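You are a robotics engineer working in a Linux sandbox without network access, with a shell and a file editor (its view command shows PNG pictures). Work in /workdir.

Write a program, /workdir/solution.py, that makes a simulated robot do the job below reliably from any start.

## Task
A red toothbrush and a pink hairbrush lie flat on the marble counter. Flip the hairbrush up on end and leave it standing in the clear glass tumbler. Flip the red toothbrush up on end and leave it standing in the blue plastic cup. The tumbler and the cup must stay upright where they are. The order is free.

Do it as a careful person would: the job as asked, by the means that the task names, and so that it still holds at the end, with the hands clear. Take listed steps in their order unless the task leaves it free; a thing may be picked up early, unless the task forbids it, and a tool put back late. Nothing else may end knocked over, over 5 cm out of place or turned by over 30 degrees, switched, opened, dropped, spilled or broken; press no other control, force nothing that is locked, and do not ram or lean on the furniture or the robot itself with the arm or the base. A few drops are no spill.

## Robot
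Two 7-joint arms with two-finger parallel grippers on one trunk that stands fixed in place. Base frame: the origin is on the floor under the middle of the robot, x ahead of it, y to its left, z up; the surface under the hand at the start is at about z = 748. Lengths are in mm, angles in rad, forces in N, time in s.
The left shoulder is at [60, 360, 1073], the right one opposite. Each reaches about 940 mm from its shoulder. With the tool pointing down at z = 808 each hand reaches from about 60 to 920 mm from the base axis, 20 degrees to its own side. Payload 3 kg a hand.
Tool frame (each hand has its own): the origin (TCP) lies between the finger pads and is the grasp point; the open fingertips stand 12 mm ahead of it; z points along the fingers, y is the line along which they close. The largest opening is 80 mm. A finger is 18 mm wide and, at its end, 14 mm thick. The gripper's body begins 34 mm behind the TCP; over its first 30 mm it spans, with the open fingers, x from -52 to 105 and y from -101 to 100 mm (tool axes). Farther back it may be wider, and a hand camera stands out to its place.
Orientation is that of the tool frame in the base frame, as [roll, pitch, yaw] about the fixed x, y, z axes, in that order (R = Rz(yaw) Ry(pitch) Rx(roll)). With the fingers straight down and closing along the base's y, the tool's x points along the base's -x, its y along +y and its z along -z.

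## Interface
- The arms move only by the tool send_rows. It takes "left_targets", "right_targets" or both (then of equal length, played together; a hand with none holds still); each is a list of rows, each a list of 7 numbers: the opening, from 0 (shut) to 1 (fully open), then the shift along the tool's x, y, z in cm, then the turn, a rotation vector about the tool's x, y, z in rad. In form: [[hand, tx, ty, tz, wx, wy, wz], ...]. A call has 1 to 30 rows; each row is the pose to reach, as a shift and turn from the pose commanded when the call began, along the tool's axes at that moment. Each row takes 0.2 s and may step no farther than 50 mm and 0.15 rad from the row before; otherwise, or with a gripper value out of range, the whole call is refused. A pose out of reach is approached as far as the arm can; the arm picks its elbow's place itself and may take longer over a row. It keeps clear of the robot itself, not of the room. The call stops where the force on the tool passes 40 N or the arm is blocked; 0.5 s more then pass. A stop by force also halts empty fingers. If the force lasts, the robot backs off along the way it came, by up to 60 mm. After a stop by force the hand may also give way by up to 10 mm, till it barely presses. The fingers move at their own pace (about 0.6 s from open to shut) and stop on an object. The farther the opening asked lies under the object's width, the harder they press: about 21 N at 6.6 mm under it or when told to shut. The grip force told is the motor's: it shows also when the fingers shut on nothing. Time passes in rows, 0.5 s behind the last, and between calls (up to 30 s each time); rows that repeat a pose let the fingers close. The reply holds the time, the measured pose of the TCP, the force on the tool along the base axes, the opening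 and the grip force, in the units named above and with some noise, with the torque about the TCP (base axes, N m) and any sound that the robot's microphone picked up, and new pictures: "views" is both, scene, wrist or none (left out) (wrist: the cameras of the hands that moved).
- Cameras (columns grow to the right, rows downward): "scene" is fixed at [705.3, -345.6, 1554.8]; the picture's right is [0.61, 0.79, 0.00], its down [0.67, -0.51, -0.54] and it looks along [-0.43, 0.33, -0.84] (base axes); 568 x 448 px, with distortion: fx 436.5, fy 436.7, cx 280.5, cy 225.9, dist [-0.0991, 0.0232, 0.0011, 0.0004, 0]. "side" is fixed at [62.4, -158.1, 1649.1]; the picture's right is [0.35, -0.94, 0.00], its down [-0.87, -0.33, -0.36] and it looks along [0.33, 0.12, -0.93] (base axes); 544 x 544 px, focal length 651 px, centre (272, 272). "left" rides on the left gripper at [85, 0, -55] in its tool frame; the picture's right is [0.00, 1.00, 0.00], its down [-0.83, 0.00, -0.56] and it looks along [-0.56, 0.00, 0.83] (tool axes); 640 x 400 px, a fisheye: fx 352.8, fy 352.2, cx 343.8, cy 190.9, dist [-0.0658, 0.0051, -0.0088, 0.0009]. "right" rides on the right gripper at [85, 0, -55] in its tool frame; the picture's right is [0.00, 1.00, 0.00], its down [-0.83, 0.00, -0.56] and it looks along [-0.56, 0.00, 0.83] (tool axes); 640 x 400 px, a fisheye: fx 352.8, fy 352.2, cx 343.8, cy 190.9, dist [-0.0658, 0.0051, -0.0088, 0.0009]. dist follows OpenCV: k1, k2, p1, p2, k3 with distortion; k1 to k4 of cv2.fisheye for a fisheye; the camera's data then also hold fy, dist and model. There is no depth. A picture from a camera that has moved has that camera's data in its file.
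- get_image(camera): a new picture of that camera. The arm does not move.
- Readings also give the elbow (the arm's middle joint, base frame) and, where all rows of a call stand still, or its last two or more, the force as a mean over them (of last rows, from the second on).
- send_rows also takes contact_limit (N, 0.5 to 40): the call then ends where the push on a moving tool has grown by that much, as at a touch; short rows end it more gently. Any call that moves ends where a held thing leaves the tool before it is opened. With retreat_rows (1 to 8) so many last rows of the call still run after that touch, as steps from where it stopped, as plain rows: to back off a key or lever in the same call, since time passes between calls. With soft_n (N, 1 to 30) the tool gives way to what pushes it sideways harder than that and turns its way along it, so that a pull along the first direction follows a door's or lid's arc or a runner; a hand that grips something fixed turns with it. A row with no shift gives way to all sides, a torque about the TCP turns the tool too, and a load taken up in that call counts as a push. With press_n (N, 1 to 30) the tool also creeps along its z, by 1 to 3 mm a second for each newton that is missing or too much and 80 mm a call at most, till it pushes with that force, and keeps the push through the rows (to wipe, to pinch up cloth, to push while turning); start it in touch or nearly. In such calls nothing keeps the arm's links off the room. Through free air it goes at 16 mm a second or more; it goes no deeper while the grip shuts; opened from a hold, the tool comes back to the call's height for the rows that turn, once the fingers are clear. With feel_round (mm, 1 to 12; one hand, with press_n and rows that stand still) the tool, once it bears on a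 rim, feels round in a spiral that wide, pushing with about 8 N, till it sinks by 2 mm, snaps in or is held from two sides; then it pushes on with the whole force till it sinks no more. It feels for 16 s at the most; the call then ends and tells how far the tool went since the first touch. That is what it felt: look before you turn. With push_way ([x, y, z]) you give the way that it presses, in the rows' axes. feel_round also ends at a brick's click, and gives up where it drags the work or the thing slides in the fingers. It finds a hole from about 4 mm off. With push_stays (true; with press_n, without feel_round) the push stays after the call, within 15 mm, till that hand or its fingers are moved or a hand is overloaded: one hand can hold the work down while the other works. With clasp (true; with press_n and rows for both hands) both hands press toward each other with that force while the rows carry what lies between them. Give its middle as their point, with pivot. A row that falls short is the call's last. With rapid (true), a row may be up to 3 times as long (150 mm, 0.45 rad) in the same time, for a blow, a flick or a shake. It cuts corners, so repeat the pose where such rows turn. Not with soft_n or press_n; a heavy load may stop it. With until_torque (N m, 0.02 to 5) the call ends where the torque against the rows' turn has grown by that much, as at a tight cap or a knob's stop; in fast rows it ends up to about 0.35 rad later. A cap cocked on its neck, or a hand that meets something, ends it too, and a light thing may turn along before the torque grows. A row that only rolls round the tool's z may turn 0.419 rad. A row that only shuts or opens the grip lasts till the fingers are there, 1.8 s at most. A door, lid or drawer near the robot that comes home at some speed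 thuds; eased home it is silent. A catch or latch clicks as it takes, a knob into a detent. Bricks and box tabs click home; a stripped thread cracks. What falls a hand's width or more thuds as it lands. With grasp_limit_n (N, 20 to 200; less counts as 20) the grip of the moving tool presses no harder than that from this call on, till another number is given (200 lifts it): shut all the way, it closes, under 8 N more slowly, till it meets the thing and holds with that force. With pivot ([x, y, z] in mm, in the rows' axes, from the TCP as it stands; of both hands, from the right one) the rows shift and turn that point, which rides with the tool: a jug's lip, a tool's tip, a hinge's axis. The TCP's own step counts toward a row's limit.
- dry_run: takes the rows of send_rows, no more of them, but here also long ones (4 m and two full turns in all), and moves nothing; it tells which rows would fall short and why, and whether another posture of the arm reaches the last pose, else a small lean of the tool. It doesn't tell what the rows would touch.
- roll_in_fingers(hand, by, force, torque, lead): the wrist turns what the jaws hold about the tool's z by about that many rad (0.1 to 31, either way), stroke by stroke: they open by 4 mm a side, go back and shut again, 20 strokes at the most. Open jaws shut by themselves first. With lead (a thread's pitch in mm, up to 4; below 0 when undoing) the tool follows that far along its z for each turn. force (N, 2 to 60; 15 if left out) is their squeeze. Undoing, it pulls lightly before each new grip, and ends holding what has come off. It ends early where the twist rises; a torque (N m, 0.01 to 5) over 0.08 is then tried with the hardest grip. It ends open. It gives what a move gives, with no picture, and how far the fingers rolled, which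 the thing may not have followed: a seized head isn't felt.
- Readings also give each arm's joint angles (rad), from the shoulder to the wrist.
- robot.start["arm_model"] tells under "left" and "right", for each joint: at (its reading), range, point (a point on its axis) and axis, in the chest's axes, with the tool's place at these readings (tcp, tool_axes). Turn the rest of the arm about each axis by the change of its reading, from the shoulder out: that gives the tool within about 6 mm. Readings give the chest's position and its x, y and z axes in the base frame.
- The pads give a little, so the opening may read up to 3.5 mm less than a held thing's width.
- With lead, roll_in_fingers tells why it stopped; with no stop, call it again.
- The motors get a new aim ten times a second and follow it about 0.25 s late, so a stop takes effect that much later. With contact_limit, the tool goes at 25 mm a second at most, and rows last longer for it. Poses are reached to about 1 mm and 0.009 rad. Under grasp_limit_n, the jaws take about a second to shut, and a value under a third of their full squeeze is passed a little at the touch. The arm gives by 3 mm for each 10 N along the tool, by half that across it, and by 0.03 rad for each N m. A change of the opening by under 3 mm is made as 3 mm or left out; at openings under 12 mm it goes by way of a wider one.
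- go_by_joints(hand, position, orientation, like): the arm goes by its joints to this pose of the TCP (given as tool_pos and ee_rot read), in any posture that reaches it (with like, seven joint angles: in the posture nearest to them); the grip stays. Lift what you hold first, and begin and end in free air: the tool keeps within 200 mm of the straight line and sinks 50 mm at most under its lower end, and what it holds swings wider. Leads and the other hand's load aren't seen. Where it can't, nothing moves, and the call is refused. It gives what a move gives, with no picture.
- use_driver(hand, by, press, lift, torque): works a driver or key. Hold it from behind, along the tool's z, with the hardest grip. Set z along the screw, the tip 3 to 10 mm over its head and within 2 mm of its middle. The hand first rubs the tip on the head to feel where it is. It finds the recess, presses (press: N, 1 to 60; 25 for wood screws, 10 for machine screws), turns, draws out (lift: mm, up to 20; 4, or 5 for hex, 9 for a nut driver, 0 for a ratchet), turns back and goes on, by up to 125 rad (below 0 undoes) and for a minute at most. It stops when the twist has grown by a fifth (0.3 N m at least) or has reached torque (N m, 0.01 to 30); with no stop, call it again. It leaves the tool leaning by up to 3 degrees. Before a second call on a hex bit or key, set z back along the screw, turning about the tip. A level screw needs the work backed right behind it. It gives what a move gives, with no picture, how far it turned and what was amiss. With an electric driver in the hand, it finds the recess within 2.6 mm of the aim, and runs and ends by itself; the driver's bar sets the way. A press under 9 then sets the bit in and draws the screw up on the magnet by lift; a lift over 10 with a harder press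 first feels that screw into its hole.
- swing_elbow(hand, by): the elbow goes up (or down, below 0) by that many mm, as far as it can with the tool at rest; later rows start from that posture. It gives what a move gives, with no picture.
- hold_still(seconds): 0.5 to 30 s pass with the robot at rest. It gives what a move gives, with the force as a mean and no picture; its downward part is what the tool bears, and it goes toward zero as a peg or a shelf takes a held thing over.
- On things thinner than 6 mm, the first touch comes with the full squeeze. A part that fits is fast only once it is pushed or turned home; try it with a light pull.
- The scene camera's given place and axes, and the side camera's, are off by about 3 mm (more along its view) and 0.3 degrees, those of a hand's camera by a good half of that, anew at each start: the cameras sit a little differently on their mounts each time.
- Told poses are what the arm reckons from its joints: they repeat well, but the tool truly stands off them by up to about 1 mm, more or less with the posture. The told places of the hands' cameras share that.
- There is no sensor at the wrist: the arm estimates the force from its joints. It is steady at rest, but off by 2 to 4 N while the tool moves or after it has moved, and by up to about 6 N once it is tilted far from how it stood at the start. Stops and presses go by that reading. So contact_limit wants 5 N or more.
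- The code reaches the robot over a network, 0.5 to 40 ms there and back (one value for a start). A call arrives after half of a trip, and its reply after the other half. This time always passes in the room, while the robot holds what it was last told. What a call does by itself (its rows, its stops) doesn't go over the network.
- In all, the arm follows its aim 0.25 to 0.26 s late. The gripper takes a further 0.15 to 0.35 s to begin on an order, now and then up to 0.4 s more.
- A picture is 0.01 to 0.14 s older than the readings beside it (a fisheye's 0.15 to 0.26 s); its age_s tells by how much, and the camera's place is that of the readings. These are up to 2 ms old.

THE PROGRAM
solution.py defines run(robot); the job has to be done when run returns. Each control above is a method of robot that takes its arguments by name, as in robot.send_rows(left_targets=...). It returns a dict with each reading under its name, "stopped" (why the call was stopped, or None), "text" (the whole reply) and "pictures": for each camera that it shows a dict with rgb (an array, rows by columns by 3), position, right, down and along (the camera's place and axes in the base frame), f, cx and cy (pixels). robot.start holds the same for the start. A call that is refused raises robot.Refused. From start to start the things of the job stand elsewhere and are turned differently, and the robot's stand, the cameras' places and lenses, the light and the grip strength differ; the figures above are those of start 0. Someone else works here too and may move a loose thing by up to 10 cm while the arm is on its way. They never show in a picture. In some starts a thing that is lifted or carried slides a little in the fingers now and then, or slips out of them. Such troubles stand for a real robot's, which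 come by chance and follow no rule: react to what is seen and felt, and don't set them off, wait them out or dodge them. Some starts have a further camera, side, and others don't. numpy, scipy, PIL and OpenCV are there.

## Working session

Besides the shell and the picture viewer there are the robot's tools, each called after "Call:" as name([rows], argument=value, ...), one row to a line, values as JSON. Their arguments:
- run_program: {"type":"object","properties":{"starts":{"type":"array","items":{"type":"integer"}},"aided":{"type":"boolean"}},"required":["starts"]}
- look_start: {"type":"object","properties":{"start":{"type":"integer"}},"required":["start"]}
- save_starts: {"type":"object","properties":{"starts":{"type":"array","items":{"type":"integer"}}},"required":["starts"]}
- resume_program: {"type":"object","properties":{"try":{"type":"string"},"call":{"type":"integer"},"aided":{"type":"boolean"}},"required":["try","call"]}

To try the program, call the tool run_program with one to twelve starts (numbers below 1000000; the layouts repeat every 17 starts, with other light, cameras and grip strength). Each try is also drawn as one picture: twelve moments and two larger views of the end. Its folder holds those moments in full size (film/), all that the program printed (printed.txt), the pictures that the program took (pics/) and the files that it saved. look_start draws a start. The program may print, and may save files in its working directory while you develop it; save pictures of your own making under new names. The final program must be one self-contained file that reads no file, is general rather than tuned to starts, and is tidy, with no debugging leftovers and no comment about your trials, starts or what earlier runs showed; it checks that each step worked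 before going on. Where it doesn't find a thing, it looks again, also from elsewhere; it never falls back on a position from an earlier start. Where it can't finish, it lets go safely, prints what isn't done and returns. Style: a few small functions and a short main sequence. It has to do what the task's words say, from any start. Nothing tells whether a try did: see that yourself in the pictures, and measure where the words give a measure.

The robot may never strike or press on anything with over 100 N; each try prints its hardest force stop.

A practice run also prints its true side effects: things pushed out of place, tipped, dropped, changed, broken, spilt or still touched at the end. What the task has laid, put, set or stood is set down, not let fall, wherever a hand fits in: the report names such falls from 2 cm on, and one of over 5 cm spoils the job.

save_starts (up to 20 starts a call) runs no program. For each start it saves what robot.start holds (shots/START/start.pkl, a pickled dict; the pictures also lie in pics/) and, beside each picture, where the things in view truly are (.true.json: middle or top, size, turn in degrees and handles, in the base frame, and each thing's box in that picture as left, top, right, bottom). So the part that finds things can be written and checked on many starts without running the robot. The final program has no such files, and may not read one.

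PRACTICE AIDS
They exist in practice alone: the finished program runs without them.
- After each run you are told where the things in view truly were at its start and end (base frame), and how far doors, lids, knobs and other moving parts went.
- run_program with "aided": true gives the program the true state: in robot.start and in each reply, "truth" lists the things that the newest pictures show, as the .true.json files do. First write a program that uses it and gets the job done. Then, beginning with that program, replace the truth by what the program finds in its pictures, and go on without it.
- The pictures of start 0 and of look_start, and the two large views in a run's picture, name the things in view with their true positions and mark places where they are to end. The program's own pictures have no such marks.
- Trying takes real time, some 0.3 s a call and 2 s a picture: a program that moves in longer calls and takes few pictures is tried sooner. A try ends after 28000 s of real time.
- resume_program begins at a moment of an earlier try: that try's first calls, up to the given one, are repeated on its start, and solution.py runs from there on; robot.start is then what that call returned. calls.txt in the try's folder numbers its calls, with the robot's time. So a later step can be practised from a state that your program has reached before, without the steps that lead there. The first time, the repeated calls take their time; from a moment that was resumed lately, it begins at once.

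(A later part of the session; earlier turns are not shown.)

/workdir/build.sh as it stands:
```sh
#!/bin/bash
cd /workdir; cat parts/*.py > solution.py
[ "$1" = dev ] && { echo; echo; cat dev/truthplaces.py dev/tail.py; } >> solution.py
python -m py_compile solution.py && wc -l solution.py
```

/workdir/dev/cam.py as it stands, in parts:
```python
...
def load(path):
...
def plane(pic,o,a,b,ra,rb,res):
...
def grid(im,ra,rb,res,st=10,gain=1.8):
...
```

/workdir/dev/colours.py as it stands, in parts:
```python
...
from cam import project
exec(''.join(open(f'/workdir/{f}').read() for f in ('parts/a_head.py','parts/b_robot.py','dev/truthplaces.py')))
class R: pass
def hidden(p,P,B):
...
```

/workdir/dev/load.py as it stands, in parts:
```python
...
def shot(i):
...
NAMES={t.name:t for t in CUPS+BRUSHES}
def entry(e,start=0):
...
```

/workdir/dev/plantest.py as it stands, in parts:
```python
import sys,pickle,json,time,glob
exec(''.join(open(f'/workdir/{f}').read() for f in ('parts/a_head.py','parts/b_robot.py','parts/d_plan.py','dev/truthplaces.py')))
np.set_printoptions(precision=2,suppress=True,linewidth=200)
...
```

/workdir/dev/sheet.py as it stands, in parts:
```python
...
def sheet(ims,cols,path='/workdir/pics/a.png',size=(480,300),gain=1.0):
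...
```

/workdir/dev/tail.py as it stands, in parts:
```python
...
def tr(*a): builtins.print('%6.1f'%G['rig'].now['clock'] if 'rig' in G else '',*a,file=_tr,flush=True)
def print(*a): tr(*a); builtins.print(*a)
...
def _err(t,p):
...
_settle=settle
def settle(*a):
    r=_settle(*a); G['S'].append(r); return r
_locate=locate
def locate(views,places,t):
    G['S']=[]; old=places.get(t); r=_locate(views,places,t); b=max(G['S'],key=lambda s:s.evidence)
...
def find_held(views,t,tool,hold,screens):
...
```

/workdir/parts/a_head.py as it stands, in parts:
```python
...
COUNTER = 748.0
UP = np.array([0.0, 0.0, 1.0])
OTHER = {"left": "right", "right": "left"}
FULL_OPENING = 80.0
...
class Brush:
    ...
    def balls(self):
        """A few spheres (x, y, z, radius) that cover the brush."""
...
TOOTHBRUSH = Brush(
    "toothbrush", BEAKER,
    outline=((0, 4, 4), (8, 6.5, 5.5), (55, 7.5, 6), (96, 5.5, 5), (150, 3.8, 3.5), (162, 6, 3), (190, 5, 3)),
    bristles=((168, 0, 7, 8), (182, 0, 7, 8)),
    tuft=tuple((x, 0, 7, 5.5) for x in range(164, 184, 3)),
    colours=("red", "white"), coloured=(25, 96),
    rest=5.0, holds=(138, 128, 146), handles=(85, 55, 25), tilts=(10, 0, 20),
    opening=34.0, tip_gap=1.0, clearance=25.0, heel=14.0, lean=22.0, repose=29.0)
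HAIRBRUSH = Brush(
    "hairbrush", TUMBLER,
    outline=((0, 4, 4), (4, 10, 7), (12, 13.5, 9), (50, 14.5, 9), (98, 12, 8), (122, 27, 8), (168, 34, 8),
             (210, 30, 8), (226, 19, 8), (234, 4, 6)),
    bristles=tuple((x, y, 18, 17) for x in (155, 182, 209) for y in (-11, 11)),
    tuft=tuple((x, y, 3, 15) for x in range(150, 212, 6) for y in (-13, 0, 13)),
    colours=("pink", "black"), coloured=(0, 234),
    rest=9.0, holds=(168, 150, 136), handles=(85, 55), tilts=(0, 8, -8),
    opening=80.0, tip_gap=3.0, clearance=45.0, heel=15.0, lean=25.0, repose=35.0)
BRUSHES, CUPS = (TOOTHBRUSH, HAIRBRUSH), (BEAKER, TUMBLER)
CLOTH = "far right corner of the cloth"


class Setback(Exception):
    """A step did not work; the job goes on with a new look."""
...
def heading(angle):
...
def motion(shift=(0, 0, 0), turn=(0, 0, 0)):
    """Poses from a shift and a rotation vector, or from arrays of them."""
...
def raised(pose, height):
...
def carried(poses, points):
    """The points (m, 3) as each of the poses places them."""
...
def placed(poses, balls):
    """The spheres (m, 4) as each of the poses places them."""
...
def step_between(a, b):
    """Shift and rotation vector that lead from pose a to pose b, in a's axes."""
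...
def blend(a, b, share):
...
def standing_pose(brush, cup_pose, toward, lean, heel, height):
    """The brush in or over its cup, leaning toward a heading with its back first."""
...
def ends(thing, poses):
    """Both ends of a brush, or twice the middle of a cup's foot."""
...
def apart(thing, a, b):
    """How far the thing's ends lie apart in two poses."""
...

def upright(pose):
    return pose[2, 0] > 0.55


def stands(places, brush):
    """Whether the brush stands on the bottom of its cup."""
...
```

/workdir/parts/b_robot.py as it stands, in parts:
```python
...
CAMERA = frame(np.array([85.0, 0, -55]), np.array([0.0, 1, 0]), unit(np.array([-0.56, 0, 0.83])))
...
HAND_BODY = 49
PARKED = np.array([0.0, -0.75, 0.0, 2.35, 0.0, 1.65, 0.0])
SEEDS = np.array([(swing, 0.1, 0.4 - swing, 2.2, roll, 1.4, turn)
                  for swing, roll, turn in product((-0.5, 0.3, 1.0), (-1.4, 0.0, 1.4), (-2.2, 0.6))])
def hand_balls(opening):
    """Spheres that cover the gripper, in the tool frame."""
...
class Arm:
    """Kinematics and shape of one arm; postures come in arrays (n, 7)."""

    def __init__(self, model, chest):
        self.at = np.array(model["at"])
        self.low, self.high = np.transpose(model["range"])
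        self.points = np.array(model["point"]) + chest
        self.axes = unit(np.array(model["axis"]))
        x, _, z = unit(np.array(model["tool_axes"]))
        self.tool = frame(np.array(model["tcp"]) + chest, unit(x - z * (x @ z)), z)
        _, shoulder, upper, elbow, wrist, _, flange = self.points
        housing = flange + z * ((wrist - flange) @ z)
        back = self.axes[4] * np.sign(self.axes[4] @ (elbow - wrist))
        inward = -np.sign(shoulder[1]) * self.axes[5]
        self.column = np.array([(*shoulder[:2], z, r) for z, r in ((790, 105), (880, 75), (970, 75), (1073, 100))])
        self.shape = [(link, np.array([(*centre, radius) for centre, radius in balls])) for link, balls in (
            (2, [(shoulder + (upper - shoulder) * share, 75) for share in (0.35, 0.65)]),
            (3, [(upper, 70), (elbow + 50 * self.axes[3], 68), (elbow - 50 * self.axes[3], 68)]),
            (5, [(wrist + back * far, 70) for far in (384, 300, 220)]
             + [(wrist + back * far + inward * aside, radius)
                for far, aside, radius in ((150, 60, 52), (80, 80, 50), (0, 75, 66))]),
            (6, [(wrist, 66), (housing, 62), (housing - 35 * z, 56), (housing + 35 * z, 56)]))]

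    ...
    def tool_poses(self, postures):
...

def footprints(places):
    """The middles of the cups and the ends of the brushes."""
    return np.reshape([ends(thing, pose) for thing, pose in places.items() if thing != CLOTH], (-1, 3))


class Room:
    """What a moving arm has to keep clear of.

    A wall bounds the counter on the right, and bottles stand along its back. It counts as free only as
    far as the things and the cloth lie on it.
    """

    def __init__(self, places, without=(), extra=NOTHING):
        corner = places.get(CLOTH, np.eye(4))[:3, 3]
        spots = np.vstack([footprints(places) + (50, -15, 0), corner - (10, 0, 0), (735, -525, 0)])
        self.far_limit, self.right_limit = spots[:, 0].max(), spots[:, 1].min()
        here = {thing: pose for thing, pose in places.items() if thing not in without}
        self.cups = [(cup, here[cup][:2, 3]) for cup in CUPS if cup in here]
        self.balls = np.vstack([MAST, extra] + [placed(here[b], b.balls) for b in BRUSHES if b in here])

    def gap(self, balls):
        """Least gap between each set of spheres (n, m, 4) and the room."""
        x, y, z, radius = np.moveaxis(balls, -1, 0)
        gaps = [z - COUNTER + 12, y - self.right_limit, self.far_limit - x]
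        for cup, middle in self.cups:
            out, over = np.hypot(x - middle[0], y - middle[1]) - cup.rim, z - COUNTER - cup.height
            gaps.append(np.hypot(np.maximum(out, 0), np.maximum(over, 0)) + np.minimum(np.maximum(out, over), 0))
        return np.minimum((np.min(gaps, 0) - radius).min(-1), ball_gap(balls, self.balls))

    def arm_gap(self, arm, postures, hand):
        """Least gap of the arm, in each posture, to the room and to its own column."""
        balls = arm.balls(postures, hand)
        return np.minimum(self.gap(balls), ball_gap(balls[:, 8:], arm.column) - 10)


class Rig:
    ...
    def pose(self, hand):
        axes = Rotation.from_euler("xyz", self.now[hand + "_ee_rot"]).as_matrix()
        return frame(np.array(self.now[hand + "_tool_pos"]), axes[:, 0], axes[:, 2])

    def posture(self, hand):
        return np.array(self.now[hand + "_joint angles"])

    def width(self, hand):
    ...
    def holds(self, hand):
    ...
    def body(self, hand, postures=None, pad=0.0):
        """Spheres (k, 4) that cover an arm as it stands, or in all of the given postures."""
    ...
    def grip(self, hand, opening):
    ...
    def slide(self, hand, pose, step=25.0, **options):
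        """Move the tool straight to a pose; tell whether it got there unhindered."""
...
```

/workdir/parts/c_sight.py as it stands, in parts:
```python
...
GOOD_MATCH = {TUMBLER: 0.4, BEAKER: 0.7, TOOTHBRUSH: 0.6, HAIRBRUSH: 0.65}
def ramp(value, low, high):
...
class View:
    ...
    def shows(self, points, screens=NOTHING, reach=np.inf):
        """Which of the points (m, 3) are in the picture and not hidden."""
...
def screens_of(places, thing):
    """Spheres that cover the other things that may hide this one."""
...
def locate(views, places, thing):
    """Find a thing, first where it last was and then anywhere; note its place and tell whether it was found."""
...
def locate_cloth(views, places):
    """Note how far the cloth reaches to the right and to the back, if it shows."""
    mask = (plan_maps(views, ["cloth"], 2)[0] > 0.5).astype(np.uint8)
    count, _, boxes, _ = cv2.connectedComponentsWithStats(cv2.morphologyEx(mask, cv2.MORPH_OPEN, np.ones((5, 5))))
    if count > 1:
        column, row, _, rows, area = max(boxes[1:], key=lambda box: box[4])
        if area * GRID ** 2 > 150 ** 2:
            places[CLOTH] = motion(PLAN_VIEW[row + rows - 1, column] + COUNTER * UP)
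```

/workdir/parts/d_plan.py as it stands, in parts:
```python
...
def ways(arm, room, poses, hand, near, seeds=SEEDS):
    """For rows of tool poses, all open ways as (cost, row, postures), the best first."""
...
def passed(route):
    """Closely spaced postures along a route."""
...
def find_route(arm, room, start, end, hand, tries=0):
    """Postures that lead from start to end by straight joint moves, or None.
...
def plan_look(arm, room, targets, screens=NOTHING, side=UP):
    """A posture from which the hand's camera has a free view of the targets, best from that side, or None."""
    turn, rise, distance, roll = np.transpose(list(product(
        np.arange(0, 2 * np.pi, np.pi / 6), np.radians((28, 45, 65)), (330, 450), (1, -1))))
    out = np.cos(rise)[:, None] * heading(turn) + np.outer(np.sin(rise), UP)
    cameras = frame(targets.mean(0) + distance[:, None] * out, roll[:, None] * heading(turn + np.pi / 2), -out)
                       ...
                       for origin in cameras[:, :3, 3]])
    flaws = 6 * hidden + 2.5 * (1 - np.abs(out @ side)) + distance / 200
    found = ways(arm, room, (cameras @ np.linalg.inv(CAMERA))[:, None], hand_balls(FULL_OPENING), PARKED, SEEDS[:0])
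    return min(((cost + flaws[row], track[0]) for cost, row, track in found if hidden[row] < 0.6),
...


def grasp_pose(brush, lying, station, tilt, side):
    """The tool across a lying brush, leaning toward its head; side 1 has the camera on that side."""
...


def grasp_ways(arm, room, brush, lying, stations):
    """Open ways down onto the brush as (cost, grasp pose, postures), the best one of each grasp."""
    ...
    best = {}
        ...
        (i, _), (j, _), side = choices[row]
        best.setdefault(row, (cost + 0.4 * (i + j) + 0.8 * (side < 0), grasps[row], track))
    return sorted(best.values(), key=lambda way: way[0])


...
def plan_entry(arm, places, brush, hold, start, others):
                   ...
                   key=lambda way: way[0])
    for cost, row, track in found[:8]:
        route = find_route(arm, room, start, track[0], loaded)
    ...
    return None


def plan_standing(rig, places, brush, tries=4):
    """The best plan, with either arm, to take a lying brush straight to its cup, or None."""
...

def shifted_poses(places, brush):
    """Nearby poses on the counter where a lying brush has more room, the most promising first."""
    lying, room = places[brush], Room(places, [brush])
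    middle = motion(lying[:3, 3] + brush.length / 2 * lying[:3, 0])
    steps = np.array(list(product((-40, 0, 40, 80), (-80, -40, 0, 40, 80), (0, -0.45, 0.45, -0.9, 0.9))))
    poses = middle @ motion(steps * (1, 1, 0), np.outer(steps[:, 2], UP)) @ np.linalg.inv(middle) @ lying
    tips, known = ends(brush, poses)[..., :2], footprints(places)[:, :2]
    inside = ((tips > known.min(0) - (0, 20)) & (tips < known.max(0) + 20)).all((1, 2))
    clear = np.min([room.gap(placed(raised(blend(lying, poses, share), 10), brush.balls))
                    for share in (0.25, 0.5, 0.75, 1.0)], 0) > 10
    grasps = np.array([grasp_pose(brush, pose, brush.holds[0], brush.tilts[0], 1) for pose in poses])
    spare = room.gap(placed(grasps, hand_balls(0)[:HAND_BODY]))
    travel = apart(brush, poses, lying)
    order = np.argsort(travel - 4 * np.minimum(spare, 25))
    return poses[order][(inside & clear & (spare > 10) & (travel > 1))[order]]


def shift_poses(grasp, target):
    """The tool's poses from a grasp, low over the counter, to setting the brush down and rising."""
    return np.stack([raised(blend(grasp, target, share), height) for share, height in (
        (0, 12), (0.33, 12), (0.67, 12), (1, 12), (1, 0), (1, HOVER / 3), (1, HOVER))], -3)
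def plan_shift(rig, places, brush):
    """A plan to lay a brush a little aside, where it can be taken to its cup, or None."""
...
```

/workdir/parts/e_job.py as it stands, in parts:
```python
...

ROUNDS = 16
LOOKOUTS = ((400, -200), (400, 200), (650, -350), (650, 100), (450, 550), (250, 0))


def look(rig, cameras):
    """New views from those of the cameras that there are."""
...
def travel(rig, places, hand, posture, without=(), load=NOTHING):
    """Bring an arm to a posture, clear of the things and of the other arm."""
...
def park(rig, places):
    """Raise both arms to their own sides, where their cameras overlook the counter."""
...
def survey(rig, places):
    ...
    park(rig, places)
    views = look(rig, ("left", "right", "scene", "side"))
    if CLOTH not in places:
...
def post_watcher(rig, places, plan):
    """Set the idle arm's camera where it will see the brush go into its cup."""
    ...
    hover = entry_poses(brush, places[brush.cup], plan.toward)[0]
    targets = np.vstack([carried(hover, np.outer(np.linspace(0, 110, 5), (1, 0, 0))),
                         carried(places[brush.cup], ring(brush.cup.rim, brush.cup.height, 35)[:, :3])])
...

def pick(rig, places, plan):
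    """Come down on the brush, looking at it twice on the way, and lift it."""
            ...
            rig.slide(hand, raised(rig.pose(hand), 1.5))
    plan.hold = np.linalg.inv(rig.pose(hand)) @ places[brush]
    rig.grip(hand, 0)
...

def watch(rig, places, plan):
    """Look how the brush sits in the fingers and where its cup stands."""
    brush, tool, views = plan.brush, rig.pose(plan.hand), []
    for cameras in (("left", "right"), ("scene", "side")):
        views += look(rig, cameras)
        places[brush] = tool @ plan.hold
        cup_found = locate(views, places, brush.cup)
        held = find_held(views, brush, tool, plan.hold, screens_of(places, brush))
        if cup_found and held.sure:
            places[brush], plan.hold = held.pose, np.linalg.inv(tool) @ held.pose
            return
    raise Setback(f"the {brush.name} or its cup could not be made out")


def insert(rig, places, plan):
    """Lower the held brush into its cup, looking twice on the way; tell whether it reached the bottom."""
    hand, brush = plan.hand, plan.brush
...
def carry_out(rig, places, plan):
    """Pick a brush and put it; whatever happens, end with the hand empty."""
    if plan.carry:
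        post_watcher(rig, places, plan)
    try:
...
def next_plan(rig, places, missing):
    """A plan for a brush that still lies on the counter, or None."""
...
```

View /workdir/pics/a.png

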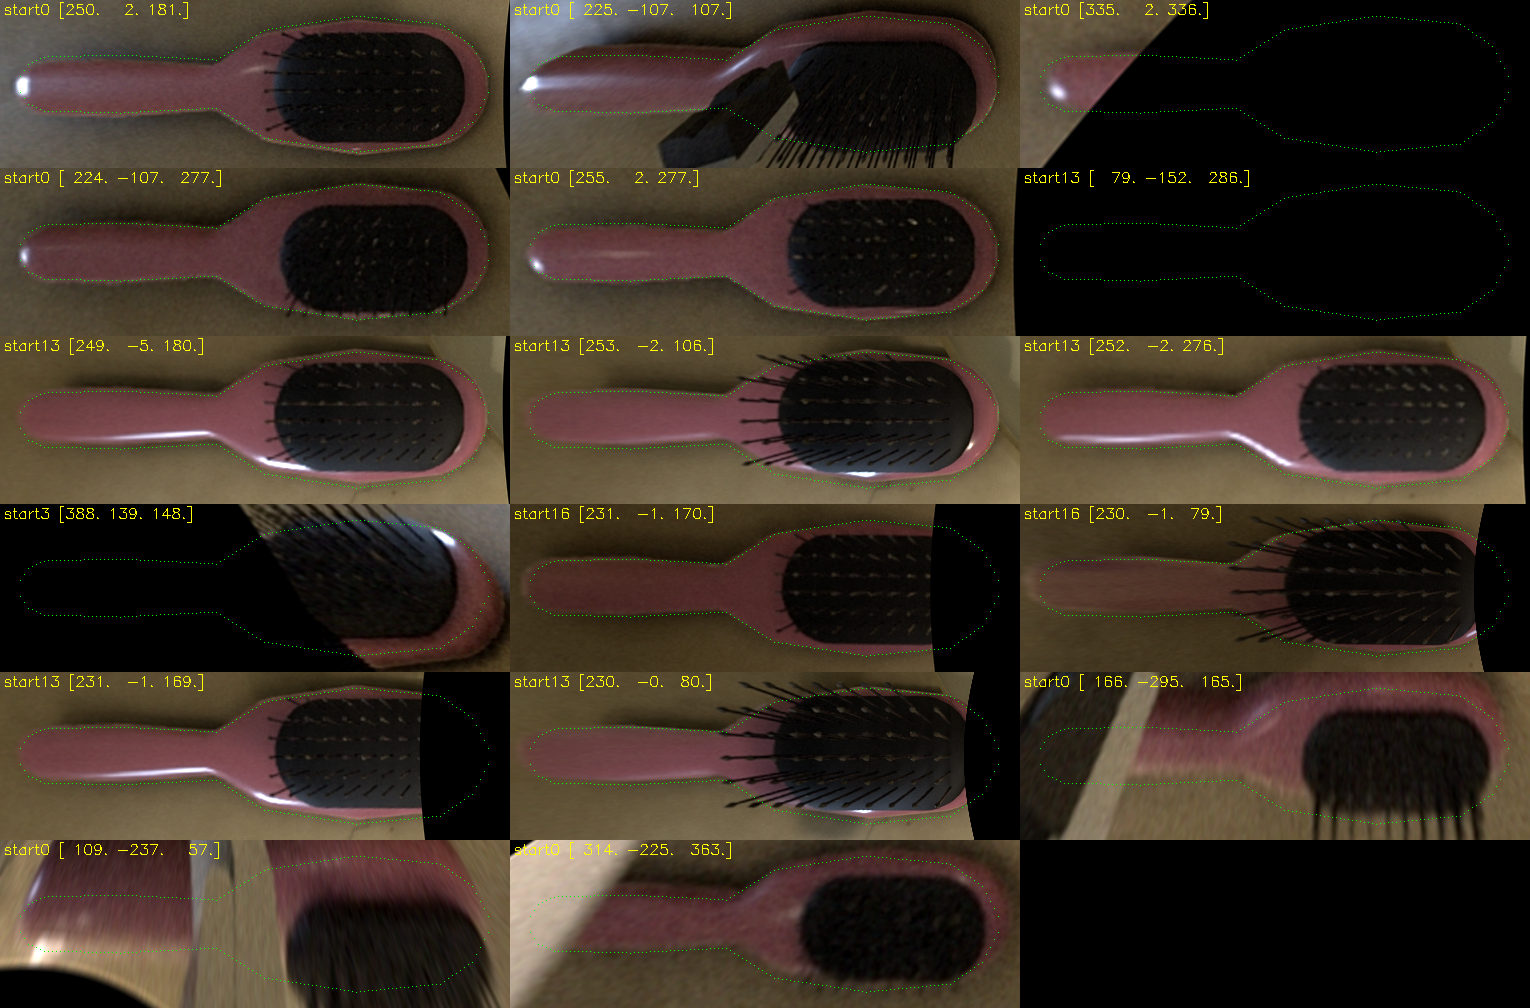

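```bash
cd /workdir && python - <<'E'
p='parts/a_head.py'; s=open(p).read()
s=s.replace("tuft=tuple((x, y, 3, 15) for x in range(150, 212, 6) for y in (-13, 0, 13)),","tuft=tuple((177 + x, y, 3, 13) for y, reach in ((-14, 20), (-7, 31), (0, 33), (7, 31), (14, 20))\n               for x in np.linspace(-reach, reach, 9)),")
open(p,'w').write(s)
p='parts/e_job.py'; s=open(p).read()
a=s.index('def pick('); b=s.index('    plan.hold = np.linalg.inv(rig.pose(hand)) @ places[brush]')
s=s[:a]+'''def aim(rig, places, plan):
    """Correct the grasp by a look from the hand; a brush that lies elsewhere by now needs a new plan."""
    brush = plan.brush
    sighting = settle(look(rig, (plan.hand,)), brush, places[brush], screens_of(places, brush))
    if sighting.match < 0.25 or apart(brush, sighting.pose, places[brush]) > 20:
        raise Setback(f"the {brush.name} no longer lies where it did")
    if sighting.match > GOOD_MATCH[brush]:
        places[brush] = sighting.pose
    plan.grasp = places[brush] @ np.linalg.inv(plan.hold)


def pick(rig, places, plan):
    """Come down on the brush, looking at it twice on the way, and grip it."""
    hand, brush = plan.hand, plan.brush
    rig.grip(hand, brush.opening)
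    travel(rig, places, hand, plan.above)
    aim(rig, places, plan)
    rig.slide(hand, raised(plan.grasp, brush.clearance))
    aim(rig, places, plan)
    rig.slide(hand, raised(plan.grasp, brush.clearance))
    if not rig.slide(hand, plan.grasp, step=8, contact_limit=10):
        if np.linalg.norm(step_between(rig.pose(hand), plan.grasp)[0]) > 6:
            raise Setback(f"the way down to the {brush.name} was blocked")
        rig.slide(hand, raised(rig.pose(hand), 1.5))
'''+s[b:]
s=s.replace("np.linspace(0, 110, 5)","np.linspace(0, 180, 6)")
open(p,'w').write(s)
p='dev/tail.py'; s=open(p).read()
s=s.replace("    r=_settle(*a); G['S'].append(r); return r","    r=_settle(*a); G['S'].append(r)\n    if G['tag']=='pick': tr('   aim m%.2f s%.1f d%.0f'%(r.match,r.seen,apart(a[1],a[2],r.pose)),_err(a[1],r.pose))\n    return r")
open(p,'w').write(s)
E
cat > dev/replay.py <<'E'
exec(open('/workdir/dev/load.py').read())
from itertools import groupby
def err(t,p,pl): return '' if t not in pl else ((p[:2,3]-pl[t][:2,3]) if t in CUPS else (ends(t,p)-ends(t,pl[t])).ravel()).round()
for run in sys.argv[2:]:
    st=int(run.split('start')[1])%17; L=pickle.load(open(f'/workdir/runs/{run}/log.pkl','rb')); n=0
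    for (tag,_),grp in groupby(enumerate(L),key=lambda e:(e[1]['tag'],e[1]['now']['clock'])):
        grp=list(grp); E=[entry(e,st) for _,e in grp]; views=[e[1] for e in E]; rig=E[0][0]; pl={k:v for e in E for k,v in e[2].items()}
        places={NAMES.get(k,k):v for k,v in grp[0][1]['places'].items()}
        if tag not in sys.argv[1]: continue
        n+=1
        if n>16: break
        if tag=='pick':
            h=grp[0][1]['cam']; b=TOOTHBRUSH if rig.width(h)<50 else HAIRBRUSH
            s=settle(views,b,places[b],screens_of(places,b)); print(run,grp[0][0],b.name[:5],'z%.0f m%.2f s%.1f'%(rig.pose(h)[2,3],s.match,s.seen),err(b,s.pose,pl))
        if tag=='insert':
            e=grp[-1][1]; h=min(OTHER,key=rig.width); b=TOOTHBRUSH if rig.width(h)<30 else HAIRBRUSH; tool=rig.pose(h); places[b]=tool@e['hold']
            s=settle(views,b.cup,places[b.cup],screens_of(places,b.cup)); hd=find_held(views,b,tool,e['hold'],screens_of(places,b))
            print(run,grp[0][0],'cup m%.2f s%.1f e%.2f'%(s.match,s.seen,s.evidence),err(b.cup,s.pose,pl),'held m%.2f e%.2f'%(hd.match,hd.evidence),step_between(e['hold'],np.linalg.inv(tool)@hd.pose)[0].round(),err(b,hd.pose,pl))
E
export OMP_NUM_THREADS=1 OPENBLAS_NUM_THREADS=1; python dev/replay.py pick,insert 012_start13 012_start3; python dev/replay.py pick 012_start0 | head -5;  (python dev/plantest.py $(seq 0 8) > /tmp/p1.txt & python dev/plantest.py $(seq 9 16) > /tmp/p2.txt; wait; cat /tmp/p1.txt /tmp/p2.txt | cut -d[ -f1)
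```

```text
012_start13 4 tooth z884 m0.88 s1.0 [ 5.  2.  0.  2. -0.  0.]
012_start13 5 tooth z788 m0.74 s1.0 [3. 2. 0. 1. 1. 0.]
012_start13 12 tooth z884 m0.88 s1.0 [ 5.  1.  0.  2. -1.  0.]
012_start13 13 tooth z788 m0.75 s1.0 [3. 2. 0. 1. 1. 0.]
012_start13 20 tooth z883 m0.75 s1.0 [6. 6. 0. 1. 0. 0.]
012_start13 21 tooth z788 m0.44 s1.0 [9. 5. 0. 5. 1. 0.]
012_start13 28 tooth z883 m0.60 s1.0 [ 5.  9.  0. -1. -0.  0.]
012_start13 29 tooth z789 m0.28 s1.0 [6. 6. 0. 5. 5. 0.]
012_start13 36 tooth z883 m0.60 s1.0 [ 5.  8.  0. -0.  0.  0.]
012_start13 37 tooth z788 m0.29 s1.0 [6. 7. 0. 5. 5. 0.]
012_start13 38 cup m0.88 s1.0 e0.35 [-1.  2.] held m0.78 e0.75 [  5.   3. -12.] [ -3.   7.   2.  12. -10.   2.]
012_start13 40 cup m0.86 s1.0 e0.30 [-1.  2.] held m0.75 e0.62 [ 3. -0. -7.] [-7.  0.  1. 13. -5.  0.]
012_start13 48 hairb z883 m0.85 s1.0 [ 1. -4.  0.  1. -3.  0.]
012_start13 49 hairb z808 m0.87 s1.0 [ 1. -1.  0.  1. -1.  0.]
012_start13 56 hairb z883 m0.85 s1.0 [ 1. -3.  0.  0. -2.  0.]
012_start13 57 hairb z808 m0.87 s1.0 [-0. -0.  0.  1. -2.  0.]
012_start3 4 tooth z883 m0.94 s1.0 [-0. -2.  0. -1. -0.  0.]
012_start3 5 tooth z789 m0.89 s1.0 [-2. -3.  0. -4.  1.  0.]
012_start3 6 cup m0.75 s1.0 e0.21 [4. 0.] held m0.52 e0.44 [ 2.  1. -1.] [  1.   6.  -2.   0. -15.  -4.]
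012_start3 8 cup m0.77 s0.8 e0.18 [ 7. -2.] held m0.66 e0.59 [ 1.  0. -0.] [  3.   4.   1.  -1. -13.  -1.]
012_start0 4 hairb z883 m0.85 s1.0 [3. 1. 0. 3. 0. 0.]
012_start0 5 hairb z808 m0.00 s1.0 [ -17.  -31.    0.  -29. -101.    0.]
012_start0 12 hairb z883 m0.84 s1.0 [-1. -0.  0. -1.  1.  0.]
012_start0 13 hairb z808 m0.66 s1.0 [ 1. -3.  0.  1. -0.  0.]
012_start0 20 hairb z883 m0.84 s1.0 [1. 0. 0. 1. 2. 0.]
0 toothbrush SHIFT left t 1.1 d 87 
0 tooth left cost 9.5 t 2.7 d 140 tilt 10 side 1 lean to 0 2 
0 hairb right cost 6.9 t 1.8 d 168 tilt -0 side 1 lean to -54 2 
1 tooth right cost 8.8 t 2.0 d 142 tilt 20 side 1 lean to -72 2 
1 hairb right cost 6.7 t 1.9 d 168 tilt -0 side 1 lean to -36 2 
2 toothbrush SHIFT right t 1.1 d 87 
2 tooth left cost 8.5 t 3.2 d 140 tilt 10 side 1 lean to -126 1 
2 hairb right cost 6.7 t 2.0 d 168 tilt -0 side 1 lean to -18 2 
3 tooth left cost 8.5 t 1.7 d 142 tilt 20 side 1 lean to -90 2 
3 hairbrush NONE 1.1
4 tooth left cost 10.1 t 4.9 d 132 tilt 20 side 1 lean to -162 2 
4 hairb left cost 9.0 t 1.5 d 170 tilt 8 side 1 lean to -18 1 
5 tooth right cost 9.8 t 4.1 d 142 tilt 20 side 1 lean to -36 2 
5 hairb left cost 6.5 t 1.2 d 168 tilt -0 side 1 lean to 18 1 
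6 tooth right cost 10.6 t 1.3 d 150 tilt 20 side 1 lean to -126 2 
6 hairb right cost 6.8 t 1.8 d 168 tilt -0 side 1 lean to -90 2 
7 tooth left cost 9.4 t 0.7 d 140 tilt 10 side 1 lean to 72 1 
7 hairb left cost 8.7 t 5.5 d 168 tilt -0 side 1 lean to -18 2 
8 tooth left cost 10.5 t 0.7 d 130 tilt 10 side -1 lean to -162 2 
8 hairb left cost 9.1 t 1.0 d 166 tilt -8 side 1 lean to -108 1 
9 tooth left cost 8.6 t 2.0 d 142 tilt 20 side 1 lean to 0 2 
9 hairb left cost 8.5 t 1.0 d 168 tilt -0 side 1 lean to -108 2 
10 tooth left cost 12.0 t 2.7 d 128 tilt 0 side -1 lean to -144 2 
10 hairb right cost 6.7 t 2.1 d 168 tilt -0 side 1 lean to 144 2 
11 toothbrush SHIFT left t 1.3 d 57 
11 tooth right cost 8.1 t 3.2 d 142 tilt 20 side 1 lean to -90 1 
11 hairb right cost 7.2 t 1.9 d 168 tilt -0 side 1 lean to 0 2 
12 tooth right cost 9.8 t 1.8 d 142 tilt 20 side 1 lean to -54 1 
12 hairb left cost 7.5 t 0.9 d 168 tilt -0 side 1 lean to 18 1 
13 tooth right cost 8.2 t 1.2 d 142 tilt 20 side 1 lean to -18 1 
13 hairb left cost 7.2 t 0.9 d 168 tilt -0 side 1 lean to 18 2 
14 tooth left cost 9.8 t 1.1 d 130 tilt 10 side -1 lean to -90 1 
14 hairbrush NONE 1.1
15 tooth right cost 9.2 t 2.5 d 140 tilt 10 side 1 lean to -72 1 
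15 hairb left cost 6.8 t 1.6 d 168 tilt -0 side 1 lean to 18 2 
16 tooth right cost 11.9 t 0.2 d 128 tilt 0 side -1 lean to 72 2 
16 hairb left cost 6.9 t 1.3 d 168 tilt -0 side 1 lean to 36 2 
```

```bash
cd /workdir && export OMP_NUM_THREADS=1 OPENBLAS_NUM_THREADS=1; python - <<'E'
exec(open('/workdir/dev/load.py').read())
for i in (3,14):
    rig,pl=shot(i); b=HAIRBRUSH
    print(i,{t.name:ends(t,p)[:,:2].round().tolist() for t,p in pl.items()})
    for h,arm in rig.arms.items():
        room=Room(pl,[b],rig.body(OTHER[h],PARKED,pad=20))
        print(h,[(round(c,1),round((np.linalg.inv(pl[b])@g)[0,3])) for c,g,t in grasp_ways(arm,room,b,pl[b],b.handles+b.holds)])
    S=shifted_poses(pl,b); print(len(S),[ends(b,s)[:,:2].round().tolist() for s in S[:3]])
    print(plan_standing(rig,pl,b) is None, plan_shift(rig,pl,b) is None)
# the counter as seen from above
import cam
L=pickle.load(open('runs/012_start0/log.pkl','rb'))
ims=[]
for e in L[:2]:
    ims.append(cam.grid(cam.plane(e['pic'],(0,0,748),(0,1,0),(1,0,0),(-620,800),(150,900),1.6),(-620,800),(150,900),1.6,50)[:,:,::-1])
sheet(ims,2,size=(890,470))
E
```

```text
3 {'hairbrush': [[299.0, 252.0], [347.0, 24.0]], 'toothbrush': [[299.0, -203.0], [469.0, -119.0]], 'plastic cup': [[387.0, -355.0], [387.0, -355.0]], 'tumbler': [[463.0, 116.0], [463.0, 116.0]]}
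left [(np.float64(5.0), 85), (np.float64(5.1), 85), (np.float64(5.1), 87), (np.float64(5.2), 83), (np.float64(5.2), 57), (np.float64(5.7), 55), (np.float64(5.9), 57), (np.float64(5.9), 53), (np.float64(6.0), 83), (np.float64(6.0), 55), (np.float64(6.8), 53)]
right [(np.float64(2.6), 85), (np.float64(2.9), 87), (np.float64(3.0), 55), (np.float64(3.2), 83), (np.float64(3.3), 57), (np.float64(3.6), 53), (np.float64(4.1), 85), (np.float64(4.3), 55), (np.float64(4.6), 83), (np.float64(4.9), 57), (np.float64(5.0), 53), (np.float64(5.0), 87)]
5 [[[299.0, 172.0], [347.0, -56.0]], [[339.0, 172.0], [387.0, -56.0]], [[391.0, 212.0], [335.0, -16.0]]]
True False
14 {'hairbrush': [[651.0, 252.0], [651.0, 486.0]], 'toothbrush': [[432.0, -85.0], [618.0, -43.0]], 'plastic cup': [[648.0, -250.0], [648.0, -250.0]], 'tumbler': [[721.0, -4.0], [721.0, -4.0]]}
left [(np.float64(2.6), 85), (np.float64(2.9), 87), (np.float64(3.0), 55), (np.float64(3.3), 83), (np.float64(3.3), 57), (np.float64(3.4), 85), (np.float64(3.5), 168), (np.float64(3.7), 53), (np.float64(3.7), 87), (np.float64(3.8), 170), (np.float64(3.9), 150), (np.float64(3.9), 55), (np.float64(4.1), 57), (np.float64(4.1), 166), (np.float64(4.2), 152), (np.float64(4.2), 83), (np.float64(4.2), 168), (np.float64(4.2), 136), (np.float64(4.5), 170), (np.float64(4.5), 148), (np.float64(4.6), 138), (np.float64(4.6), 53), (np.float64(4.6), 150), (np.float64(4.9), 152), (np.float64(4.9), 134), (np.float64(4.9), 166), (np.float64(5.0), 136), (np.float64(5.3), 138), (np.float64(5.3), 148), (np.float64(5.7), 134)]
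right []
22 [[[611.0, 252.0], [611.0, 486.0]], [[702.0, 264.0], [600.0, 474.0]], [[611.0, 212.0], [611.0, 446.0]]]
True True
```

View /workdir/pics/a.png

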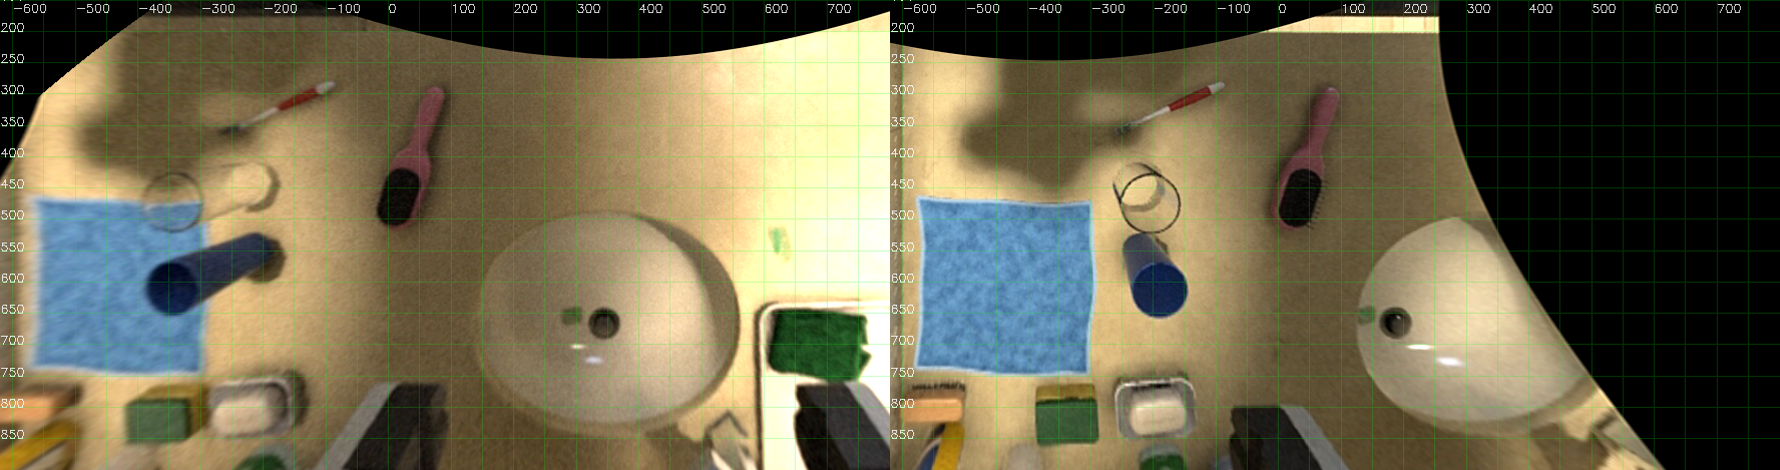

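```bash
cd /workdir && python - <<'E'
p='parts/a_head.py'; s=open(p).read()
s=s.replace('CLOTH = "far right corner of the cloth"\n','''
# The cloth lies against the wall on the right. These are measured from its near right corner.
CLOTH = "cloth"
CLOTH_SIZE = 285.0
FRONT_EDGE = -262.0
BASIN_MIDDLE, BASIN_RADII = np.array([200.0, 922.0]), np.array([175.0, 208.0])
''')
s=s.replace("handles=(85, 55, 25), tilts=(10, 0, 20)","handles=(85, 55, 25, 174, 10), tilts=(10, 0, 20, 30)").replace("handles=(85, 55), tilts=(0, 8, -8)","handles=(85, 55, 25), tilts=(0, 8, -8, 16)")
s=s.replace('''def upright(pose):''','''def inland(places, points):
    """How far points lie from the counter's front edge and the basin; below zero they are over a drop."""
    if CLOTH not in places:
        return np.zeros(points.shape[:-1])
    spots = points[..., :2] - places[CLOTH][:2, 3]
    basin = (np.linalg.norm((spots - BASIN_MIDDLE) / BASIN_RADII, axis=-1) - 1) * BASIN_RADII.min()
    return np.minimum(spots[..., 0] - FRONT_EDGE, basin)


def upright(pose):''')
open(p,'w').write(s)

p='parts/b_robot.py'; s=open(p).read()
a=s.index('def footprints'); b=s.index('class Room'); s=s[:a]+s[b:]
a=s.index('        corner = places.get'); b=s.index('        here = {thing')
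s=s[:a]+'''        spots = np.vstack([(735, -525, 0)] + [
            pose[:3, 3] + (CLOTH_SIZE - 15, 0, 0) if thing == CLOTH else ends(thing, pose) + (50, -15, 0)
            for thing, pose in places.items()])
        self.far_limit, self.right_limit = spots[:, 0].max(), spots[:, 1].min()
'''+s[b:]
s=s.replace('''        self.at = np.array(model["at"])
''','''        self.tried = []
        self.at = np.array(model["at"])
''').replace('''"""Kinematics and shape of one arm; postures come in arrays (n, 7)."""''','''"""Kinematics and shape of one arm, and the grasps it has tried; postures come in arrays (n, 7)."""''')
open(p,'w').write(s)

p='parts/c_sight.py'; s=open(p).read()
s=s.replace('"""Note how far the cloth reaches to the right and to the back, if it shows."""','"""Note the cloth\'s near right corner, if the cloth shows."""')
s=s.replace("column, row, _, rows, area = max","column, row, _, _, area = max").replace("PLAN_VIEW[row + rows - 1, column]","PLAN_VIEW[row, column]")
open(p,'w').write(s)

p='parts/d_plan.py'; s=open(p).read()
s=s.replace('''        best.setdefault(row, (cost + 0.4 * (i + j) + 0.8 * (side < 0), grasps[row], track))''','''        repeats = sum(np.abs((tried - grasps[row])[:3] * (100, 100, 100, 1)).max() < 12 for tried in arm.tried)
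        best.setdefault(row, (cost + 0.4 * (i + j) + 0.8 * (side < 0) + 3 * repeats, grasps[row], track))''')
a=s.index('    for cost, row, track in found[:8]:'); b=s.index('def plan_standing')
s=s[:a]+'''    best = None
    for cost, row, track in found[:8]:
        route = None if best and best[0] < cost + 0.5 else find_route(arm, room, start, track[0], loaded)
        if route:
            postures = passed([start, *route])
            middles = ends(brush, arm.tool_poses(postures) @ hold).mean(1)
            cost += 0.5 * len(route) + 0.02 * len(postures) + 0.25 * ramp(inland(places, middles), 50, -20).sum()
            if best is None or cost < best[0]:
                best = cost, entries[row, -1], route, np.vstack([postures, track])
    return best


'''+s[b:]
a=s.index('def shifted_poses'); b=s.index('def shift_poses')
s=s[:a]+'''def shifted_poses(places, brush):
    """Nearby poses on the bare counter where a lying brush has more room, the most promising first."""
    lying, room = places[brush], Room(places, [brush])
    middle = motion(ends(brush, lying).mean(0))
    reach = (-130, -80, -40, 0, 40, 80, 130)
    steps = np.array(list(product(reach, reach, (0, -0.45, 0.45, -0.9, 0.9))))
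    poses = middle @ motion(steps * (1, 1, 0), np.outer(steps[:, 2], UP)) @ np.linalg.inv(middle) @ lying
    spots = carried(poses, brush.balls[:, :3])
    off_cloth = (spots - places.get(CLOTH, lying)[:3, 3])[..., :2] * (-1, 1) - (15, CLOTH_SIZE + 15)
    bare = ((inland(places, spots) > 20) & (off_cloth.max(-1) > 0)).all(1)
    clear = np.min([room.gap(placed(raised(blend(lying, poses, share), 10), brush.balls))
                    for share in (0.25, 0.5, 0.75, 1.0)], 0) > np.minimum(10, room.gap(placed(raised(lying, 10), brush.balls)) - 1)
    grasps = np.array([grasp_pose(brush, pose, brush.holds[0], brush.tilts[0], 1) for pose in poses])
    spare = room.gap(placed(grasps, hand_balls(0)[:HAND_BODY]))
    travel = apart(brush, poses, lying)
    order = np.argsort(travel - 4 * np.minimum(spare, 25))
    return poses[order][(bare & clear & (spare > 10) & (travel > 1))[order]]


'''+s[b:]
s=s.replace("hand_balls(FULL_OPENING), PARKED, SEEDS[:0])","hand_balls(FULL_OPENING), PARKED, SEEDS[::5])").replace("(330, 450), (1, -1)","(330, 450, 600), (1, -1)")
open(p,'w').write(s)

p='parts/e_job.py'; s=open(p).read()
a=s.index('def watch('); b=s.index('def insert(')
s=s[:a]+'''def watch(rig, places, plan):
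    """Look how the brush sits in the fingers and whether its cup still stands where it did."""
    brush, tool, views = plan.brush, rig.pose(plan.hand), look(rig, CAMERAS)
    places[brush] = tool @ plan.hold
    seen = dict(places)
    if not locate(views, seen, brush.cup):
        raise Setback(f"the {brush.cup.name} could not be made out")
    if apart(brush.cup, seen[brush.cup], places[brush.cup]) > 8:
        places[brush.cup] = seen[brush.cup]
    held = find_held(views, brush, tool, plan.hold, screens_of(places, brush))
    if not held.sure:
        raise Setback(f"the {brush.name} could not be made out in the fingers")
    places[brush], plan.hold = held.pose, np.linalg.inv(tool) @ held.pose


'''+s[b:]
s=s.replace('ROUNDS = 16\n','ROUNDS = 16\nCAMERAS = ("left", "right", "scene", "side")\n').replace('look(rig, ("left", "right", "scene", "side"))','look(rig, CAMERAS)')
s=s.replace('''    if plan.carry:
        post_watcher''','''    rig.arms[plan.hand].tried.append(plan.grasp)
    if plan.carry:
        post_watcher''')
open(p,'w').write(s)
E
cat > dev/simjob.py <<'E'
"""Whole job on the planner alone, with things scattered at random."""
exec(open('/workdir/dev/load.py').read())
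CORNER={i:(x,y) for i,(x,y) in enumerate([(462,-579),(462,-579),(462,-529),(512,-529),(462,-529),(462,-579),(462,-529),(512,-529),(462,-529),(462,-529),(562,-629),(462,-529),(512,-529),(562,-529),(712,-579),(712,-679),(662,-529)])}
class Fake(Rig):
    def put(s,h,q):
        T=s.arms[h].tool_poses(q[None])[0]; s.now=dict(s.now); s.now[h+'_joint angles']=q; s.now[h+'_tool_pos']=T[:3,3]; s.now[h+'_ee_rot']=Rotation.from_matrix(T[:3,:3]).as_euler('xyz')
    def swing(s,h,route): s.put(h,route[-1])
    def grip(s,h,o): s.opening[h]=o; s.now=dict(s.now); s.now[h+'_width']=o
def scatter(pl,rng):
    for t in CUPS+BRUSHES:
        if rng.random()>(0.7 if t in BRUSHES else 0.3): continue
        for _ in range(100):
            m=motion(ends(t,pl[t]).mean(0)); d=heading(np.array(rng.uniform(0,7)))*rng.uniform(30,130 if t is TOOTHBRUSH else 100)
            p=m@motion(d,UP*rng.normal(0,0.5))@np.linalg.inv(m)@pl[t]
            B=placed(raised(p,12),t.balls) if t in BRUSHES else placed(p,np.array([[0,0,45,42.]]))
            c=pl[CLOTH][:3,3]; e=ends(t,p)
            if Room(pl,[t]).gap(B)>2 and inland(pl,e.mean(0))>(45 if t in CUPS else 25) and e[:,1].min()>c[1]+30 and e[:,0].max()<c[0]+230: pl[t]=p; break
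def scenario(seed):
    i=seed%17; _,pl=shot(i); rig=Fake(R); pl[CLOTH]=motion((CORNER[i][0]+6,CORNER[i][1]+3,COUNTER)); rng=np.random.default_rng(seed)
    if seed>=17: scatter(pl,rng)
    return rig,pl,rng
def job(seed):
    rig,pl,rng=scenario(seed); out=[]; t0=time.time()
    try:
        park(rig,{})
        for k in range(6):
            park(rig,pl)
            if all(stands(pl,b) for b in BRUSHES): break
            p=next_plan(rig,pl,[])
            if p is None: out.append('NONE '+','.join(b.name for b in BRUSHES if not stands(pl,b))); break
            b=p.brush; w=''
            if p.carry:
                post_watcher(rig,pl,p); o=OTHER[p.hand]
                w='NOWATCH' if np.allclose(rig.posture(o),PARKED) else 'w%.0f'%np.linalg.norm((rig.pose(o)@CAMERA)[:3,3]-pl[b.cup][:3,3]-150*UP)
                mid=ends(b,rig.arms[p.hand].tool_poses(passed([p.above,*p.carry]))@p.hold).mean(1); w+=' in%.0f n%d'%(inland(pl,mid).min(),len(mid))
            out.append('%s %s %s %.1f %s'%(b.name[0],p.hand[0],'stand' if p.carry else 'SHIFT',p.cost,w))
            rig.grip(p.hand,b.opening); travel(rig,pl,p.hand,p.above); rig.put(p.hand,p.sweep[-1])
            pl[b]=standing_pose(b,pl[b.cup],p.toward+rng.normal(0,0.15),np.radians(b.repose),b.heel+5,0) if p.carry else p.goal
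    except Setback as e: out.append('SETBACK %s'%e)
    print(seed,'t%.0f'%(time.time()-t0),' | '.join(out),flush=True)
if __name__=='__main__':
    for s in sys.argv[1:]: job(int(s))
E
export OMP_NUM_THREADS=1 OPENBLAS_NUM_THREADS=1; (python dev/simjob.py $(seq 0 2 16) > /tmp/p1.txt & python dev/simjob.py $(seq 1 2 16) > /tmp/p2.txt; wait; cat /tmp/p1.txt /tmp/p2.txt | sort -n)
```

```text
0 t8 h r stand 7.3 w598 in189 n19 | t l SHIFT 5.2  | t l stand 10.9 w609 in77 n31
1 t7 t l stand 9.4 w337 in60 n31 | h r stand 7.1 w331 in119 n19
2 t6 h r stand 7.2 w330 in66 n23 | t r stand 9.3 w456 in103 n21
3 t8 t l stand 9.0 w459 in128 n26 | h r SHIFT 5.1  | h l stand 7.1 w335 in66 n13
4 t8 t l stand 11.1 w336 in31 n40 | h l stand 9.6 w336 in64 n18
5 t7 t r stand 10.1 w335 in151 n25 | h l stand 7.3 w333 in27 n22
6 t7 t r stand 10.7 w605 in164 n28 | SETBACK no free way was found for the left arm
7 t11 t l stand 10.1 w456 in48 n34 | h l stand 9.2 w335 in85 n47
8 t3 t l stand 11.5 w610 in34 n42 | h l stand 9.5 w335 in88 n21
9 t5 t l stand 9.6 w457 in57 n23 | h l stand 9.0 w335 in120 n21
10 t7 t l stand 12.3 w455 in72 n20 | h r stand 7.2 w454 in113 n25
11 t11 h r stand 8.3 w452 in66 n55 | t r SHIFT 5.7  | SETBACK no free way was found for the left arm
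12 t5 t r stand 10.1 w452 in148 n19 | h l stand 8.3 w333 in12 n15
13 t4 t r stand 8.7 w337 in112 n22 | h l stand 7.8 w331 in96 n30
14 t4 t r stand 10.9 w610 in69 n40 | h l stand 7.4 w329 in64 n23
15 t5 t l stand 9.1 w460 in127 n23 | h l stand 7.7 w330 in36 n28
16 t3 t r stand 12.1 w338 in66 n43 | h l stand 7.4 w331 in46 n24
```

```bash
cd /workdir && export OMP_NUM_THREADS=1 OPENBLAS_NUM_THREADS=1; python - <<'E'
__name__='x'
exec(open('/workdir/dev/simjob.py').read())
import traceback
_t=travel
def travel(rig,places,hand,posture,*a):
    try: _t(rig,places,hand,posture,*a)
    except Setback:
        room=Room(places,(),rig.body(OTHER[hand],pad=15)); shape=hand_balls(rig.width(hand)); arm=rig.arms[hand]
        print('FAIL',[f.name for f in traceback.extract_stack()][-3:],hand,rig.posture(hand),posture,rig.pose(hand)[:3,3],'other',rig.posture(OTHER[hand]),rig.pose(OTHER[hand])[:3,3])
        P=passed([rig.posture(hand),posture]); print(room.arm_gap(arm,P,shape).round()); print(Room(places).arm_gap(arm,P,shape).round())
        raise
job(6); job(11)
E
```

```text
FAIL ['job', 'post_watcher', 'travel'] left [ 0.   -0.75  0.    2.35  0.    1.65  0.  ] [-0.15 -0.9   2.23  1.49 -0.76  1.94 -1.14] [ 356.14  360.04 1216.38] other [ 0.   -0.75  0.    2.35  0.    1.65  0.  ] [ 356.2  -359.99 1216.37]
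[174. 182. 185. 179. 173. 168. 163. 153. 131. 110.  88.  68.  48.  30.   8. -14. -34. -51. -59. -64. -70. -59. -40. -19.  -4.   8.  -6.  -2.   9.  21.  39.  52.  69.]
[174. 182. 185. 179. 173. 168. 163. 153. 131. 110.  88.  68.  48.  30.   8. -14. -34. -51. -59. -64. -70. -59. -40. -19.  -2.  12.  27.  33.  28.  31.  39.  52.  69.]
6 t7 t r stand 10.7 w605 in164 n28 | SETBACK no free way was found for the left arm
FAIL ['job', 'post_watcher', 'travel'] left [ 0.   -0.75  0.    2.35  0.    1.65  0.  ] [ 0.   -1.33  1.7   1.64 -0.35  1.55 -1.43] [ 356.41  360.02 1216.15] other [ 0.   -0.75  0.    2.35  0.    1.65  0.  ] [ 356.37 -360.01 1216.18]
[174. 183. 186. 181. 177. 171. 144. 116.  88.  62.  37.  12. -12. -41. -70. -71. -53. -40. -20.   1.  -9.  -2.  -3.  -8.   8.  48.]
[174. 183. 186. 181. 177. 171. 144. 116.  88.  62.  37.  12. -12. -41. -70. -71. -53. -40. -20.   4.  22.  35.  36.  43.  44.  53.]
11 t10 h r stand 8.3 w452 in66 n55 | t r SHIFT 5.7  | SETBACK no free way was found for the left arm
```

```bash
cd /workdir && python - <<'E'
p='parts/d_plan.py'; s=open(p).read()
a=s.index('    found = ways(arm, room, (cameras'); b=s.index('def grasp_pose')
s=s[:a]+'''    tools, hand = cameras @ np.linalg.inv(CAMERA), hand_balls(FULL_OPENING)
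    found = [(cost + flaws[row], track[0]) for cost, row, track in ways(arm, room, tools[:, None], hand, PARKED, SEEDS[::5])
             if hidden[row] < 0.6]
    postures = [posture for _, posture in sorted(found, key=lambda way: way[0])[:10]]
    return next((posture for posture in postures if find_route(arm, room, PARKED, posture, hand)), None)


'''+s[b:]
open(p,'w').write(s)
E
./build.sh dev; export OMP_NUM_THREADS=1 OPENBLAS_NUM_THREADS=1; python dev/simjob.py 6 11
```

```text
1213 solution.py
6 t7 t r stand 10.7 w605 in164 n28 | h r stand 7.2 w449 in81 n24 | SETBACK no free way was found for the right arm
11 t9 h r stand 8.3 w452 in66 n55 | t r SHIFT 5.7  | t r stand 8.4 w602 in151 n19
```

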